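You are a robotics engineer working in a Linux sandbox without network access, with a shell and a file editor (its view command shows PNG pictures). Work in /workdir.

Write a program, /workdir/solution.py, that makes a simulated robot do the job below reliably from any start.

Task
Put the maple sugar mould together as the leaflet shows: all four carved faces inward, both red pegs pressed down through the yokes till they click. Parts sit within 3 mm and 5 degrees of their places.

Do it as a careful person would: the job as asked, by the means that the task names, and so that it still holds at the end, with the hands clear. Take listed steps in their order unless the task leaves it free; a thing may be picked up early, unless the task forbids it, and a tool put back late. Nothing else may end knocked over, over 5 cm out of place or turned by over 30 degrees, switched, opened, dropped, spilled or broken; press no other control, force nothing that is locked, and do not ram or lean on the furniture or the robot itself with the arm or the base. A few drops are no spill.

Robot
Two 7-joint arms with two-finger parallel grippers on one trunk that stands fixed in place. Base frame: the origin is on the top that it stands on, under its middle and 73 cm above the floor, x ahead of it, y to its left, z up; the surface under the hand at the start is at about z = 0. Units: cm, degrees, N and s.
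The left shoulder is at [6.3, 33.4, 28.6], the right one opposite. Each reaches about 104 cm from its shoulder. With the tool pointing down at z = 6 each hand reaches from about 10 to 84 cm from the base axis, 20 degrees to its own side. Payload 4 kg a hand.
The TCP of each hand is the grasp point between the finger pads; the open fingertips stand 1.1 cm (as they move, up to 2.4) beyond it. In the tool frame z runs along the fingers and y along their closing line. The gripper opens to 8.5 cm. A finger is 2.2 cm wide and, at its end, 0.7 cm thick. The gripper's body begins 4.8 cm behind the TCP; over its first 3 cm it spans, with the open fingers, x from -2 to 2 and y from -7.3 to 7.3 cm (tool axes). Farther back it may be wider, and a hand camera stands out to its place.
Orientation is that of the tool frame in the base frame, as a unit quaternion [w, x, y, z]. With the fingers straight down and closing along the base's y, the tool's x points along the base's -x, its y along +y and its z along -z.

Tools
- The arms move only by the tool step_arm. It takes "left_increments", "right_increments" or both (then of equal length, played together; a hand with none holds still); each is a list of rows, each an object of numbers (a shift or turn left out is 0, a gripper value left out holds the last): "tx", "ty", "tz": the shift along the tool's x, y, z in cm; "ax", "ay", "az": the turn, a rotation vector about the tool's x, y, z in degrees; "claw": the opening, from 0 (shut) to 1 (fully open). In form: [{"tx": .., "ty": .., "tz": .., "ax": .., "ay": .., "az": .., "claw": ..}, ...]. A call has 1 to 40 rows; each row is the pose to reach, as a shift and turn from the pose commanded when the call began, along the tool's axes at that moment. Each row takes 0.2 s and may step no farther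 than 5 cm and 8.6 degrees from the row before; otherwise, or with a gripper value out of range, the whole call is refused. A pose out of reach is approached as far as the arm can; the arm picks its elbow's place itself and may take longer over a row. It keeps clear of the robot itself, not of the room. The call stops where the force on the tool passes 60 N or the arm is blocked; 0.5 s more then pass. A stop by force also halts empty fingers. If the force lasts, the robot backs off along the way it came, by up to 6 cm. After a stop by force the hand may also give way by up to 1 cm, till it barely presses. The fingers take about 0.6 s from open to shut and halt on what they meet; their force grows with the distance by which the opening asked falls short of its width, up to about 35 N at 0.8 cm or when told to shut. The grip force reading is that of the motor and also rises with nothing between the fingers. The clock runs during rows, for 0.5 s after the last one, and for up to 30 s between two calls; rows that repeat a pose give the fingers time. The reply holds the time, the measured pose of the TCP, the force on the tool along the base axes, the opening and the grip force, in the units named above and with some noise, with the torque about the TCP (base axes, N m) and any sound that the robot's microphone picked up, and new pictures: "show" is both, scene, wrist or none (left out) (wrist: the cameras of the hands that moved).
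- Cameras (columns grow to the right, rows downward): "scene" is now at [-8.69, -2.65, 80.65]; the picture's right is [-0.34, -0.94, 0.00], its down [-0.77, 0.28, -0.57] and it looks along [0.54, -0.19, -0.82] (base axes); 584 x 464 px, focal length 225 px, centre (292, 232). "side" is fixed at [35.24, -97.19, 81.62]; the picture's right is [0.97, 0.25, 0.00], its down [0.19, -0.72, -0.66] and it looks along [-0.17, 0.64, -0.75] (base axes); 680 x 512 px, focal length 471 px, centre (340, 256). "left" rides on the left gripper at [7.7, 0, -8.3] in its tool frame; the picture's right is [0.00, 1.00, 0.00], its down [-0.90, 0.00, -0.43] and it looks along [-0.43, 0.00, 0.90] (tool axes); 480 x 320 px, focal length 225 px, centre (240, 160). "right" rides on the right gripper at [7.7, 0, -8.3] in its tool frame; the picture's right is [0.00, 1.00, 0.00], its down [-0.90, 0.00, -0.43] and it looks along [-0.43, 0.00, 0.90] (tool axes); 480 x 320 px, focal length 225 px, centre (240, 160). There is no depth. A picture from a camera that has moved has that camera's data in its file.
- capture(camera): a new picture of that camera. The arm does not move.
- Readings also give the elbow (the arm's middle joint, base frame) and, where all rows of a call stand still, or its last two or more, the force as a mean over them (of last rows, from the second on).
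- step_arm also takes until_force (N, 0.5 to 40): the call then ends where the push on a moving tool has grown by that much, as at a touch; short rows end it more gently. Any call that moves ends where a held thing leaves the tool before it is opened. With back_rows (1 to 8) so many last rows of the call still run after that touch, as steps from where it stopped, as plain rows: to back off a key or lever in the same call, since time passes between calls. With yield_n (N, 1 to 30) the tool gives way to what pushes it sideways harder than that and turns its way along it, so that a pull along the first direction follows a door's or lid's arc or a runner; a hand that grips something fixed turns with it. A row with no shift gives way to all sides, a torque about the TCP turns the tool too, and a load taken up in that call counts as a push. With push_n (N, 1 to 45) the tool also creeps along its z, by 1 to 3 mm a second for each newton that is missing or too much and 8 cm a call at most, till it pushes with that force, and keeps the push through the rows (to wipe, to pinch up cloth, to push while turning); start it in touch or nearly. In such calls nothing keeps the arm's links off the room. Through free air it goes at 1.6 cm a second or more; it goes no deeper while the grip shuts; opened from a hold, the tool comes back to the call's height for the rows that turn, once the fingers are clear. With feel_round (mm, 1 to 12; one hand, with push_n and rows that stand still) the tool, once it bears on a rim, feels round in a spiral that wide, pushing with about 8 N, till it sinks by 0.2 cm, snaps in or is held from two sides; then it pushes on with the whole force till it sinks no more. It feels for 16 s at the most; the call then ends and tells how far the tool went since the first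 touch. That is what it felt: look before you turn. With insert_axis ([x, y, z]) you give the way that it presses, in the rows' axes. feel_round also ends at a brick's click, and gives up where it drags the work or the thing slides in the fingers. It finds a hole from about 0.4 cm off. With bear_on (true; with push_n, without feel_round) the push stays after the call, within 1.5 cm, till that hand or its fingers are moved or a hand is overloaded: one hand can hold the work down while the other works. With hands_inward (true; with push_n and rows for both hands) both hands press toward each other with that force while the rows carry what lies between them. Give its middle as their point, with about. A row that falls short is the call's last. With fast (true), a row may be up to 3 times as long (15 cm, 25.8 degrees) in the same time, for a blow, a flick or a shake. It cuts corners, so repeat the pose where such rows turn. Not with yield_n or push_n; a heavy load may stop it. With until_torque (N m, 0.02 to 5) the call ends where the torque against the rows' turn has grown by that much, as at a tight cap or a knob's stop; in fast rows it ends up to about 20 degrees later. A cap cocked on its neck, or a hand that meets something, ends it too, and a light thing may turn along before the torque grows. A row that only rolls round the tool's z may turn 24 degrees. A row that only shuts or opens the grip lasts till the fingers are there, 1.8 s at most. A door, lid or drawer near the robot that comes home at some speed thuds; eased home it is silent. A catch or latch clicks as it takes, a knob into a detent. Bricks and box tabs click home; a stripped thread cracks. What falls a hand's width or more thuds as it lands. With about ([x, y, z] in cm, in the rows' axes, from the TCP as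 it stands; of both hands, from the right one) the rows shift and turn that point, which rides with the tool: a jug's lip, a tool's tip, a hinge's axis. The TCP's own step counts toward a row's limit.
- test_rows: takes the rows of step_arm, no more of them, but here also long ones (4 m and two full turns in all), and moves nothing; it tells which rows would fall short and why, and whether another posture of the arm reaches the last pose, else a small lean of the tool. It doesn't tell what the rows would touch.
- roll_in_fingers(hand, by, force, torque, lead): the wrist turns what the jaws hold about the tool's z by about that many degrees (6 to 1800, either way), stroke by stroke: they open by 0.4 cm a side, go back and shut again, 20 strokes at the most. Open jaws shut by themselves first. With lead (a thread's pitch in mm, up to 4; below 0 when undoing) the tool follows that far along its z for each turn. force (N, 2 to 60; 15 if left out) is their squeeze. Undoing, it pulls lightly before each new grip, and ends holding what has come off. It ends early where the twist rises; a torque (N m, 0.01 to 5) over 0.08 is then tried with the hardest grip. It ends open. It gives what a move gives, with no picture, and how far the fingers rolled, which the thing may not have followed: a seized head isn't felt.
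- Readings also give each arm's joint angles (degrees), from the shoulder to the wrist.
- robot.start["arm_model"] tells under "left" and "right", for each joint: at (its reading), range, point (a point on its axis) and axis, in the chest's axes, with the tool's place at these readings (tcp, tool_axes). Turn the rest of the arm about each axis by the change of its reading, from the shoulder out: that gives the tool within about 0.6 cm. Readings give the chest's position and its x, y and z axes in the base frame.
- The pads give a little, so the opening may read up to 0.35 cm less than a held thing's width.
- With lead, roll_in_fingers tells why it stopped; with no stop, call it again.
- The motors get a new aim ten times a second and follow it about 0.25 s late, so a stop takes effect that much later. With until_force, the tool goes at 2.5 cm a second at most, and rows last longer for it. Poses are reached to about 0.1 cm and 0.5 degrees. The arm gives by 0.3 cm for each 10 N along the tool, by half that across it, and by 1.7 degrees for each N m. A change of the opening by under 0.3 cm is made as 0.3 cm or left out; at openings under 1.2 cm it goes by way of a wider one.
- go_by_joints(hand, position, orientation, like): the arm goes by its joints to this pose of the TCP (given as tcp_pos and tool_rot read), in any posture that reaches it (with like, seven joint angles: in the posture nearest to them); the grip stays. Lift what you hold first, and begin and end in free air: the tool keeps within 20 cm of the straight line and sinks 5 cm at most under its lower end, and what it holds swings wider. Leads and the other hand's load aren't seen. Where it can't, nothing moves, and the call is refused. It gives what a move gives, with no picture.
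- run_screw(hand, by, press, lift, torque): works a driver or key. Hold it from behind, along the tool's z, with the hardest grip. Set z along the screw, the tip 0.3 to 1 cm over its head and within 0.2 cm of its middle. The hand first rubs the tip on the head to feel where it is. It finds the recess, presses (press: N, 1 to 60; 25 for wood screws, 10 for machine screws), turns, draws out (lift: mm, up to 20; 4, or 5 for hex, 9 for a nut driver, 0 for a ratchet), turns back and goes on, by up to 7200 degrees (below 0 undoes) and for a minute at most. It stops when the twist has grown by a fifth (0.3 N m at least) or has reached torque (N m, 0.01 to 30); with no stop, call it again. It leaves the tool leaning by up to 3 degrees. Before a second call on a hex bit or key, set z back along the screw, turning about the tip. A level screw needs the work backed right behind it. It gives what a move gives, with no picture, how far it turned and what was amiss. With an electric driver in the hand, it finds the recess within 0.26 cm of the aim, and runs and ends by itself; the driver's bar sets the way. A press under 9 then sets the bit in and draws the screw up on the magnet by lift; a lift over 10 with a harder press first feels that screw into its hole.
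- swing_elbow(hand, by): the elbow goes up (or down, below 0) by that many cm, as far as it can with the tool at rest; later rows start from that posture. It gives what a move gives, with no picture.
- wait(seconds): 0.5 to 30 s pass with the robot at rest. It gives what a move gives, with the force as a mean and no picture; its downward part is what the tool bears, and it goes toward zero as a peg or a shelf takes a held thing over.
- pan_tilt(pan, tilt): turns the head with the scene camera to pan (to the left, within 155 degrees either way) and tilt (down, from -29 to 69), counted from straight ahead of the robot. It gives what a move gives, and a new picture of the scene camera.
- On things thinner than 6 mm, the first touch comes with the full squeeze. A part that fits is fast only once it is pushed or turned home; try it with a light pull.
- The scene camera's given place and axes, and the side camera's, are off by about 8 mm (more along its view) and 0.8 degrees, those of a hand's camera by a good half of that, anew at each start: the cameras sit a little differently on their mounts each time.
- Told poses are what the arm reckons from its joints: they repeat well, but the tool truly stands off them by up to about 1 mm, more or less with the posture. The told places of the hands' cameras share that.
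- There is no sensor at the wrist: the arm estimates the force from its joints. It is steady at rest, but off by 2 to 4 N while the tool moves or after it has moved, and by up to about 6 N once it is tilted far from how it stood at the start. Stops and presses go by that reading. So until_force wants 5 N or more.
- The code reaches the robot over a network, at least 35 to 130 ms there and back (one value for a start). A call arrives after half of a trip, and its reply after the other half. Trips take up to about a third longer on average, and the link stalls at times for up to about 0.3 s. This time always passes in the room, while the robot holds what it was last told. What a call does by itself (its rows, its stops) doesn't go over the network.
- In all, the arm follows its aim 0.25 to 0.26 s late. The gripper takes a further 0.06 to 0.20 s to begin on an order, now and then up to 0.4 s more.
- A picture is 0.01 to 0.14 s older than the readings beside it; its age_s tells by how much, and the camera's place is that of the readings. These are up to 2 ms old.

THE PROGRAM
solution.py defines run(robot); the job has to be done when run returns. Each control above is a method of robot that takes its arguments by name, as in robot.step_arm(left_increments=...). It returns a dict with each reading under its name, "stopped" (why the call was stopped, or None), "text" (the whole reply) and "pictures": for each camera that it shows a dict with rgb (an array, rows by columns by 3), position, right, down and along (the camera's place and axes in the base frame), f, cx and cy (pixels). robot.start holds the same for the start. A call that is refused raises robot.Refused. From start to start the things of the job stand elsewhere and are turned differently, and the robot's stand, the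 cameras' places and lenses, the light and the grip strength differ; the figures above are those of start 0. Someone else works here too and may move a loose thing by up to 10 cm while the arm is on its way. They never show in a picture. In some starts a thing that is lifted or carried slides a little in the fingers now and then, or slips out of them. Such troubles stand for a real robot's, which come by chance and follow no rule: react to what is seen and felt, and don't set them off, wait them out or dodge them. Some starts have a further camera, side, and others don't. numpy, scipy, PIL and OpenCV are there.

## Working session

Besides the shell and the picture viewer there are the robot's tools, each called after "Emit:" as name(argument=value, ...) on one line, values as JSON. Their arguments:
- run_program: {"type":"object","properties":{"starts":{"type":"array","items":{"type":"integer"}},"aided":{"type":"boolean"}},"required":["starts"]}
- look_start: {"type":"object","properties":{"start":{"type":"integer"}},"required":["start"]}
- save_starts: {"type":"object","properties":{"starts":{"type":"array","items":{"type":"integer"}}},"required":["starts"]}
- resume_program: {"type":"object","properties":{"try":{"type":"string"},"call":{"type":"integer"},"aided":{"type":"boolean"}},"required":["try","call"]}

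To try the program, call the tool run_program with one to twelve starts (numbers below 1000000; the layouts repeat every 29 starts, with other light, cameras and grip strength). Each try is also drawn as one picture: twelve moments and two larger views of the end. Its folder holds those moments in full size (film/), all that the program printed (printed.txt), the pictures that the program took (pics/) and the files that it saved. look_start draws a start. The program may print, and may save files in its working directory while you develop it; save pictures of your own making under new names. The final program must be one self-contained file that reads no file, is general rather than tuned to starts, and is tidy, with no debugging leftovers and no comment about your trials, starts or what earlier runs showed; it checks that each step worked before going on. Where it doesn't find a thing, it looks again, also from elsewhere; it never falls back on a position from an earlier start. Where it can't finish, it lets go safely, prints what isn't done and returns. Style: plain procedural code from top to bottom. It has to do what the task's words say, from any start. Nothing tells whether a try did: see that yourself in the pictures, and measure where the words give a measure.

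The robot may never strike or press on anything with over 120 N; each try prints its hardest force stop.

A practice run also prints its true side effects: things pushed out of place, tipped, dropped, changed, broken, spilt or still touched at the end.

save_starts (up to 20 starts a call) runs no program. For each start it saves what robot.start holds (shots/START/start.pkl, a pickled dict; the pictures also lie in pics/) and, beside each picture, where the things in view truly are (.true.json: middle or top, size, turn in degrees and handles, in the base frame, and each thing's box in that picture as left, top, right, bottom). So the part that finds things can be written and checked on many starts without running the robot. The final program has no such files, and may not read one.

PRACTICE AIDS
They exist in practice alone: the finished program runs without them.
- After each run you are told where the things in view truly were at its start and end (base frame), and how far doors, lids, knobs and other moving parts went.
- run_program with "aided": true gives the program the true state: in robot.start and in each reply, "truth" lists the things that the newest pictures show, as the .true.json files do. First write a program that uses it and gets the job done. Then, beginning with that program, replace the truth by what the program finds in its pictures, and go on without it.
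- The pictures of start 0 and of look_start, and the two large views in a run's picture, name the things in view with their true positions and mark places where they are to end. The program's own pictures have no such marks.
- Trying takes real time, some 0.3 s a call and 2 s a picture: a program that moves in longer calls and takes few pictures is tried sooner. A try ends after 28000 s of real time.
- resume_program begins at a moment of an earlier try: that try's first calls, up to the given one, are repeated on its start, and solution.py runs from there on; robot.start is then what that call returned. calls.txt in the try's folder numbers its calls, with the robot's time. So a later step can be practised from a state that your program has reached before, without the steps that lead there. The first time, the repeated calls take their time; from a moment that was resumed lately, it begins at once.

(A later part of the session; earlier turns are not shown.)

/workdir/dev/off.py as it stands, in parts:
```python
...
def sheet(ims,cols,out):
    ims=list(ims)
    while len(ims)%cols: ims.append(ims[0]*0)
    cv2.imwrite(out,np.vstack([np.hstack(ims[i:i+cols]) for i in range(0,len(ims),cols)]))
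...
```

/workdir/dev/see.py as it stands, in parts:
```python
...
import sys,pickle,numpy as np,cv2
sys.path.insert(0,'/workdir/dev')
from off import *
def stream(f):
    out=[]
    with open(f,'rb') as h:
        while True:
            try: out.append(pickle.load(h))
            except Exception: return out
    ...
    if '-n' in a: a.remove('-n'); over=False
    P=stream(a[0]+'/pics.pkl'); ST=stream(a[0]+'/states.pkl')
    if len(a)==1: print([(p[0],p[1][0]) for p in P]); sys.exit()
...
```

```bash
cd /workdir && f(){ grep -v -E "\] (around|mould|miss|held|refit|last|found|seated\?|carving|picked|touch|pressed|placed)" $1 | grep -v "STOP.*force on the tool" | sed 's/stopped in row//' | cut -c1-130 | uniq -f2 -c | cut -c5-; }; for n in 7 11 24; do echo == $n; f runs/008_start$n/log.txt; done
```

```text
== 7
  1 [86 260s] down 0 [ 0.02   0.033  0.027  0.004  0.069 -0.122] [-0.8  0.1  1.5]
  1 [107 301s] DOUBT base 0.489 109.400
  1 [107 301s] FAILED
  1 [173 499s] down 0 [-0.053 -0.017  0.078  0.053  0.002  0.116] [-2.   0.4  2.5]
  2 [197 562s] SLID
  1 [205 573s] down 0 [-0.877 -0.07   0.065 -0.306  7.748  0.227] [1.3 1.  3.8]
  2 [207 578s] SLID
  1 [213 590s] down 1 [-1.554 -0.064  0.215 -0.02  13.874  0.078] [-2.2 -0.2  4.3]
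  1 [215 594s] SLID
  1 [221 606s] down 2 [ 0.066  0.004  0.078 -0.048  0.173  0.195] [-1.3 -1.3  5.2]
  1 [239 648s] SLID
  1 [247 660s] down 0 [-0.057  0.08   0.039  0.43  -0.095 -0.02 ] [-0.5 -0.7  2.2]
  1 [268 727s] SLID
  1 [274 734s] down 0 [-0.011 -0.005 -0.042 -0.098  0.085  0.008] [-0.2 -0.2 -0.5]
  1 [302 783s] down 0 [-0.054 -0.041 -0.052 -0.168  0.121  0.075] [-1.5 -1.5  3.2]
  1 [328 839s] SLID
  1 [328 839s] down 0 [ 0.196 -0.025  0.128  0.219 -1.904 -0.165] [0.3 0.3 4.2]
  1 [339 861s] SOUND heard: snap
  1 [363 917s] SLID
  1 [363 917s] down 0 [ 0.296 -0.034  0.092  0.048 -2.31   0.11 ] [-1.9 -0.5  0.9]
  1 [374 939s] SOUND heard: snap
  1 [396 1014s] cpu 100.869
== 11
  1 [70 198s] SLID
  1 [70 198s] down 0 [-0.018  0.051  0.152 -0.153 -0.093  0.046] [0.1 1.  1.1]
  1 [84 224s] STOP step_arm  5 (right hand): the held thing left the tool; the commanded pose is now the measured one
  1 [84 224s] FAILED
  1 [172 493s] down 0 [-0.064 -0.01   0.083  0.194  0.068 -0.044] [-1.1  1.8  2.6]
  2 [190 528s] SLID
  1 [196 539s] DOUBT side 0.244 256.700
  1 [196 539s] FAILED
  1 [198 549s] STOP go_by_joints stopped (left hand): the held thing left the tool; the commanded pose is now the measured one
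  1 [198 549s] SOUND heard: thud
  1 [252 731s] FAILED
  3 [320 926s] SLID
  1 [328 941s] down 0 [ 0.336  0.022  0.21   0.001 -1.185  0.209] [ 1.3 -0.7  6.2]
  1 [345 982s] STOP go_by_joints stopped (left hand): the held thing left the tool; the commanded pose is now the measured one
  1 [345 982s] SOUND heard: thud
  1 [345 982s] FAILED
  1 [348 990s] cpu 98.186
== 24
  2 [69 209s] SLID
  1 [77 220s] down 0 [ 0.013  0.04   0.375 -0.024  1.294 -0.142] [ 1.   0.7 -0.6]
  1 [85 228s] down 1 [-0.007  0.032  0.094 -0.057 -0.241 -0.085] [0.2 0.3 4.1]
  1 [102 261s] STOP go_by_joints stopped (right hand): the held thing left the tool; the commanded pose is now the measured one
  1 [102 261s] SOUND heard: thud
  1 [102 261s] FAILED
  1 [189 532s] down 0 [ 0.034 -0.055  0.051 -0.061  0.053  0.084] [-0.3  1.6  1.7]
  1 [205 568s] STOP step_arm  7 (left hand): the held thing left the tool; the commanded pose is now the measured one
  1 [205 568s] FAILED
  4 [278 797s] SLID
  1 [286 808s] down 0 [-0.266  0.057  5.737 -0.195  5.047  0.564] [-0.4  1.8 -0.1]
  3 [288 810s] SLID
  1 [294 820s] down 1 [-0.526  0.034  5.484 -0.045  9.443  0.505] [ 0.3  1.6 -0.3]
  3 [296 823s] SLID
  1 [302 835s] DOUBT side 0.171 216.500
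  1 [302 835s] FAILED
  3 [349 999s] SLID
  1 [357 1011s] down 0 [ 0.201 -0.098  0.142 -0.069 -1.058 -0.036] [-1.1 -1.   6.5]
  1 [361 1018s] plan end right 98.697 [   0.       1.544    4.394  100.84  -100.84    41.769] stage [  26.   24.    0.   -0.   -0. -12
  1 [378 1063s] put down -0.173
  3 [402 1116s] SLID
  1 [410 1132s] down 0 [-0.032  0.057  0.061  0.181  0.138 -0.001] [ 0.1 -0.1  3.2]
  2 [428 1181s] SLID
  1 [436 1192s] down 0 [ 0.029  0.015 -0.081 -0.021 -0.188 -0.534] [-1.9 -1.6  3.7]
  1 [454 1240s] SLID
  1 [462 1248s] down 0 [ 0.013  0.026  0.069 -0.063  0.394  0.399] [ 1.3  0.9 -0.2]
  1 [488 1308s] down 0 [-0.019  0.032  0.048 -0.01  -0.296  0.607] [-1.7  0.6  5.8]
  1 [499 1330s] SOUND heard: snap
  2 [515 1371s] SLID
  1 [523 1385s] down 0 [-0.071  0.026  0.108 -0.048 -0.28  -1.004] [0.3 0.6 5.8]
  1 [534 1408s] SOUND heard: snap
  1 [548 1470s] cpu 162.161
```

```bash
cd /workdir && python3 dev/see.py runs/008_start6 142 147 149 151 -s 1.45
```

```text
(no output)
```

View /tmp/a.png

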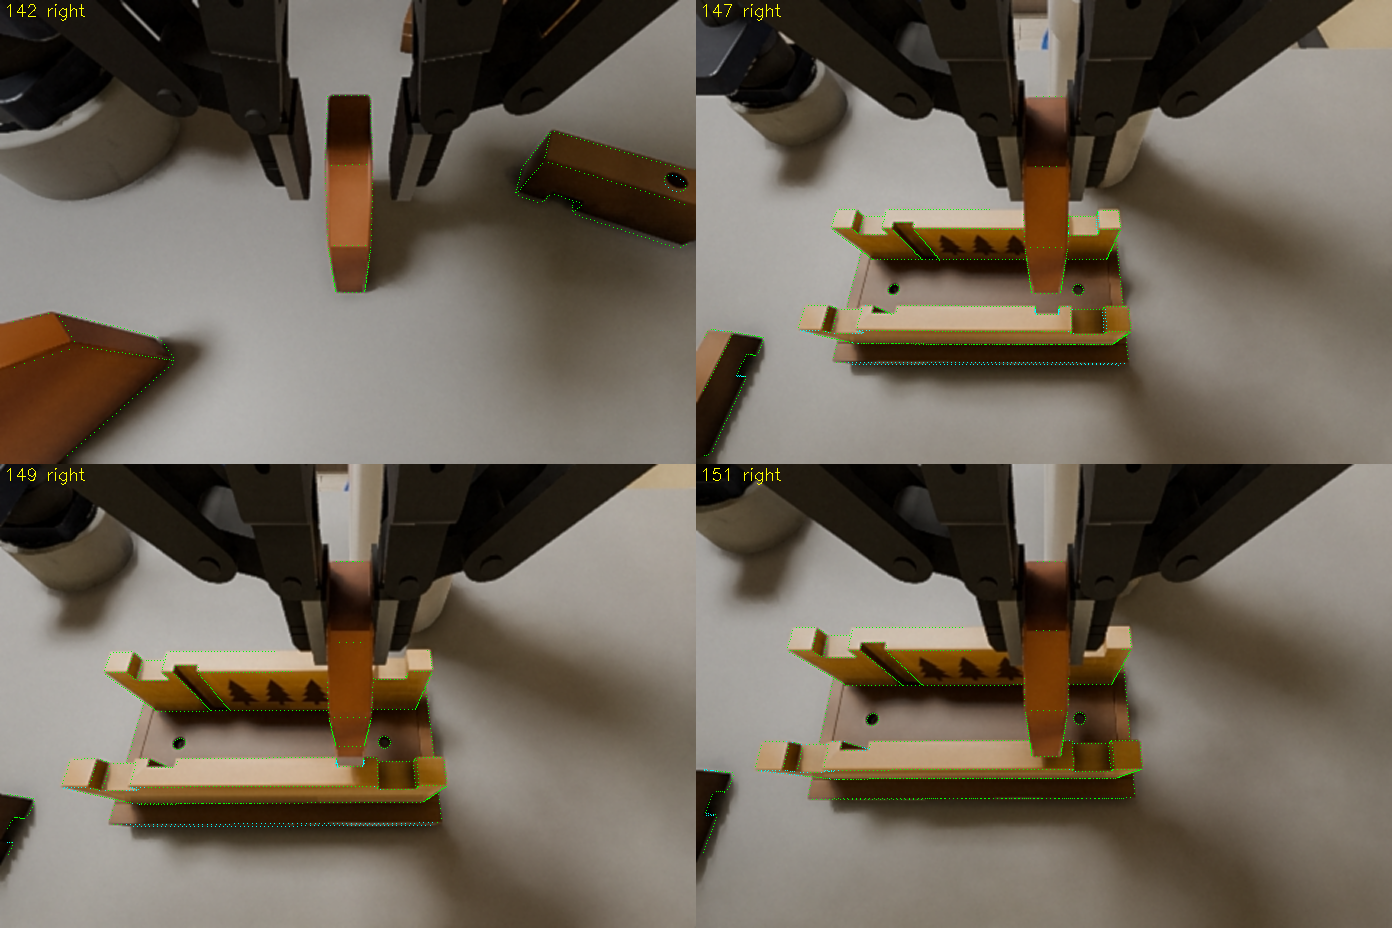

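```bash
cd /workdir && for n in 11 24; do echo == $n; grep -E "\] (held|picked|plan)" runs/008_start$n/log.txt | awk '/picked/{c=0} /plan/{print substr($0,1,70)} /held/{if(c++<2) print}' | sed 's/  */ /g' | cut -c1-150; done
```

```text
== 11
[49 160s] plan side right 0.421 [ 0. 0. 6.298 0. 180. 
[62 189s] held [-0.008 -0.009 -0.027 -0.022 0.017 0.079] 0.813 [ 0.002 -0.004 -0.144 -0. -0.499 0.011] 0.865 1
[64 191s] held [-0.004 -0.004 -0.059 -0.008 0.055 0.078] 0.800 [ 0.008 -0.001 -0.162 -0.002 -0.303 0.033] 0.825 1
[74 202s] plan side right 25.523 [ 2.6 0. 6.298 -180. 
[151 455s] plan side left 31.292 [ 2.6 0. 6.298 0. 180.
[164 485s] held [ 0.014 -0.019 0.003 0.007 -0.097 0.024] 0.857 [ 0.027 -0.019 0.012 0.014 -0.309 0.032] 0.864 1
[166 487s] held [ 0.013 -0.017 0. 0.049 -0.078 -0.055] 0.906 [ 0.018 -0.017 0.005 0.051 -0.193 -0.055] 0.908 1
[176 498s] plan end left 0.568 [ 0. 0. 7.399 0. 180. 
[188 526s] held [ 0.019 -0.012 -0.007 -0.003 0.005 -0.015] 0.738 [ 0.108 -0.006 -0.093 -0.003 -0.469 -0.005] 0.760 106
[190 528s] held [ 0.021 0. -0.009 -0.003 -0.024 0.001] 0.618 [ 0.076 -0.029 0.002 -0.018 -3.836 -0.039] 0.765 106
[250 708s] plan end left 9.543 [ -0.02 0.03 7.393 -0.052 -1
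[308 896s] plan end right 47.370 [ 0.44 0. 7.341 178.46 -0.
[320 926s] held [ 0.014 -0.007 0.001 -0.009 -0.01 0.002] 0.762 [ 0.302 -0.007 -0.609 -0.005 -8.834 -0.004] 0.814 106
[322 929s] held [ 0.007 -0.029 0.025 0.011 0.066 -0.039] 0.667 [-0.137 -0.026 0.532 -0.009 8.104 -0.023] 0.884 106
[332 947s] plan end left 98.495 [ 0.85 0. 7.171 173.867 -0. 
== 24
[54 178s] plan side right 0.295 [ 0. 0. 6.298 0. 180. 
[69 209s] held [-0.017 0.006 0.016 -0.043 -0.06 -0.029] 0.666 [-0.012 0.007 -0.045 -0.045 -1.08 -0.079] 0.736 106
[71 213s] held [ 0.002 -0. -0.008 -0.028 0.043 0.076] 0.736 [ 0. -0.001 -0.009 -0.032 0.235 0.083] 0.780 1
[89 234s] plan side right 19.595 [ 0. 0. 6.298 -180. 
[169 497s] plan side right 15.279 [ 0. 0. 6.298 0. 180
[181 524s] held [-0.007 -0.007 -0.007 -0.042 -0.03 -0.014] 0.859 [-0.002 -0.006 -0.1 -0.043 -0.771 -0.031] 0.822 1
[183 526s] held [-0.005 -0.005 -0.028 -0.006 -0.001 0.004] 0.793 [ 0.001 -0.007 -0.112 0.005 -0.608 0.002] 0.791 1
[193 539s] plan end left 0.634 [ 0. 0. 7.399 0. 180. 
[266 772s] plan end right 43.959 [ 0.44 0. 7.341 178.46 -0.
[278 797s] held [ 0.013 -0.014 -0.037 -0.017 0.028 0.002] 0.688 [-0.777 -0.003 0.227 -0.004 9.122 0.003] 0.783 106
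[280 799s] held [ 0.005 -0.002 -0.003 -0.006 0.008 0.009] 0.682 [ 0.263 -0.004 -0.046 -0.009 -2.9 0.009] 0.701 106
[346 974s] plan end right 47.943 [ 0.053 -0.005 7.158 -179.089 
[361 1018s] plan end right 98.697 [ 0. 1.544 4.394 100.84 
[376 1055s] held [-0.028 -0.007 0.051 -0.01 -0.072 0.042] 0.830 [-0.055 -0.01 0.089 -0.011 -0.147 0.04 ] 0.839 1
[388 1084s] plan end right 0.206 [ 0. 0. 7.399 0. 180.
[402 1116s] held [ 0.067 -0. 0.014 0.012 0.066 -0.001] 0.484 [ 0.18 -0.003 0.45 0.017 -0.915 -0.008] 0.751 106
[404 1118s] held [ 0.001 -0.01 0.007 -0.005 0.018 -0.009] 0.716 [-0.148 -0.016 0.316 -0.007 0.569 -0.017] 0.734 106
[414 1137s] plan yoke left 24.324 [ -4.3 0. 4.486 -180. 
[428 1181s] held [-0.025 -0.004 0.033 0.001 -0.027 0.039] 0.693 [-0.09 -0.004 0.191 -0.009 -1.641 -0.079] 0.775 106
[430 1184s] held [ 0.01 0.005 -0.015 -0.001 0.042 -0.009] 0.657 [ 0.053 -0.003 -0.154 0.001 1.736 -0.005] 0.789 106
[440 1198s] plan yoke right 31.200 [ 4.3 0. 4.486 0. 18
[454 1240s] held [ 0.016 0. 0.044 -0.001 -0.076 -0.123] 0.459 [ 0.142 -0.001 0.139 -0. -4.846 -0.004] 0.786 1
[456 1242s] held [ 0.008 -0.014 -0.022 0.003 0.083 -0.018] 0.905 [ 0.003 -0.014 -0.04 0.002 0.786 0.031] 0.943 1
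[466 1253s] plan peg right 1.896 [ 0. 0. 10.286 -180. 
[480 1295s] held [ 0.006 0.016 0.015 -0.017 -0.043 -0.001] 0.797 [ 0.011 0.016 0.02 -0.016 -0.21 -0.001] 0.786 1
[482 1296s] held [ 0.012 0.017 0.009 -0.01 -0. -0. ] 0.732 [ 0.017 0.017 0.005 -0.011 -0.027 -0. ] 0.732 1
[501 1332s] plan peg right 2.078 [ 0. 0. 10.286 0. 180.
[515 1371s] held [ 0.018 -0.031 0.016 0.043 -0.002 0.001] 0.554 [ 0.384 -0.029 -0.451 0.028 -1.056 -0.003] 0.687 106
[517 1374s] held [-0.012 -0.017 -0.012 0.017 0.018 -0.001] 0.575 [-0.322 -0.02 0.387 0.013 1.498 0. ] 0.604 1
```

```bash
cd /workdir && cat > dev/strip.py <<'EOF'
# strip.py run [from to]: central strips of all pictures with a held part (and the picture before the grip)
import sys; sys.path.insert(0,'/workdir/dev')
from see import *
P=stream(sys.argv[1]+'/pics.pkl'); lo,hi=(map(int,sys.argv[2:4]) if len(sys.argv)>2 else (0,9999))
held=[any(t['hand']==p[1] for t in p[4]['things']) for p in P]
ims=[];run=0
for i,p in enumerate(P):
    run=run+1 if held[i] else 0
    if lo<=p[0]<=hi and ((held[i] and run<=4) or (i+1<len(P) and held[i+1] and not held[i])):
        im=p[2]['rgb'][::-1,::-1,::-1][20:300,208:272].copy(); im=cv2.resize(im,None,fx=1,fy=1.5,interpolation=cv2.INTER_CUBIC)
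        cv2.putText(im,str(p[0]),(2,12),0,.45,(0,255,255) if held[i] else (0,255,0),1); ims.append(im)
sheet(ims,min(23,len(ims)),'/tmp/a.png')
EOF
python3 dev/strip.py runs/008_start24
```

```text
(no output)
```

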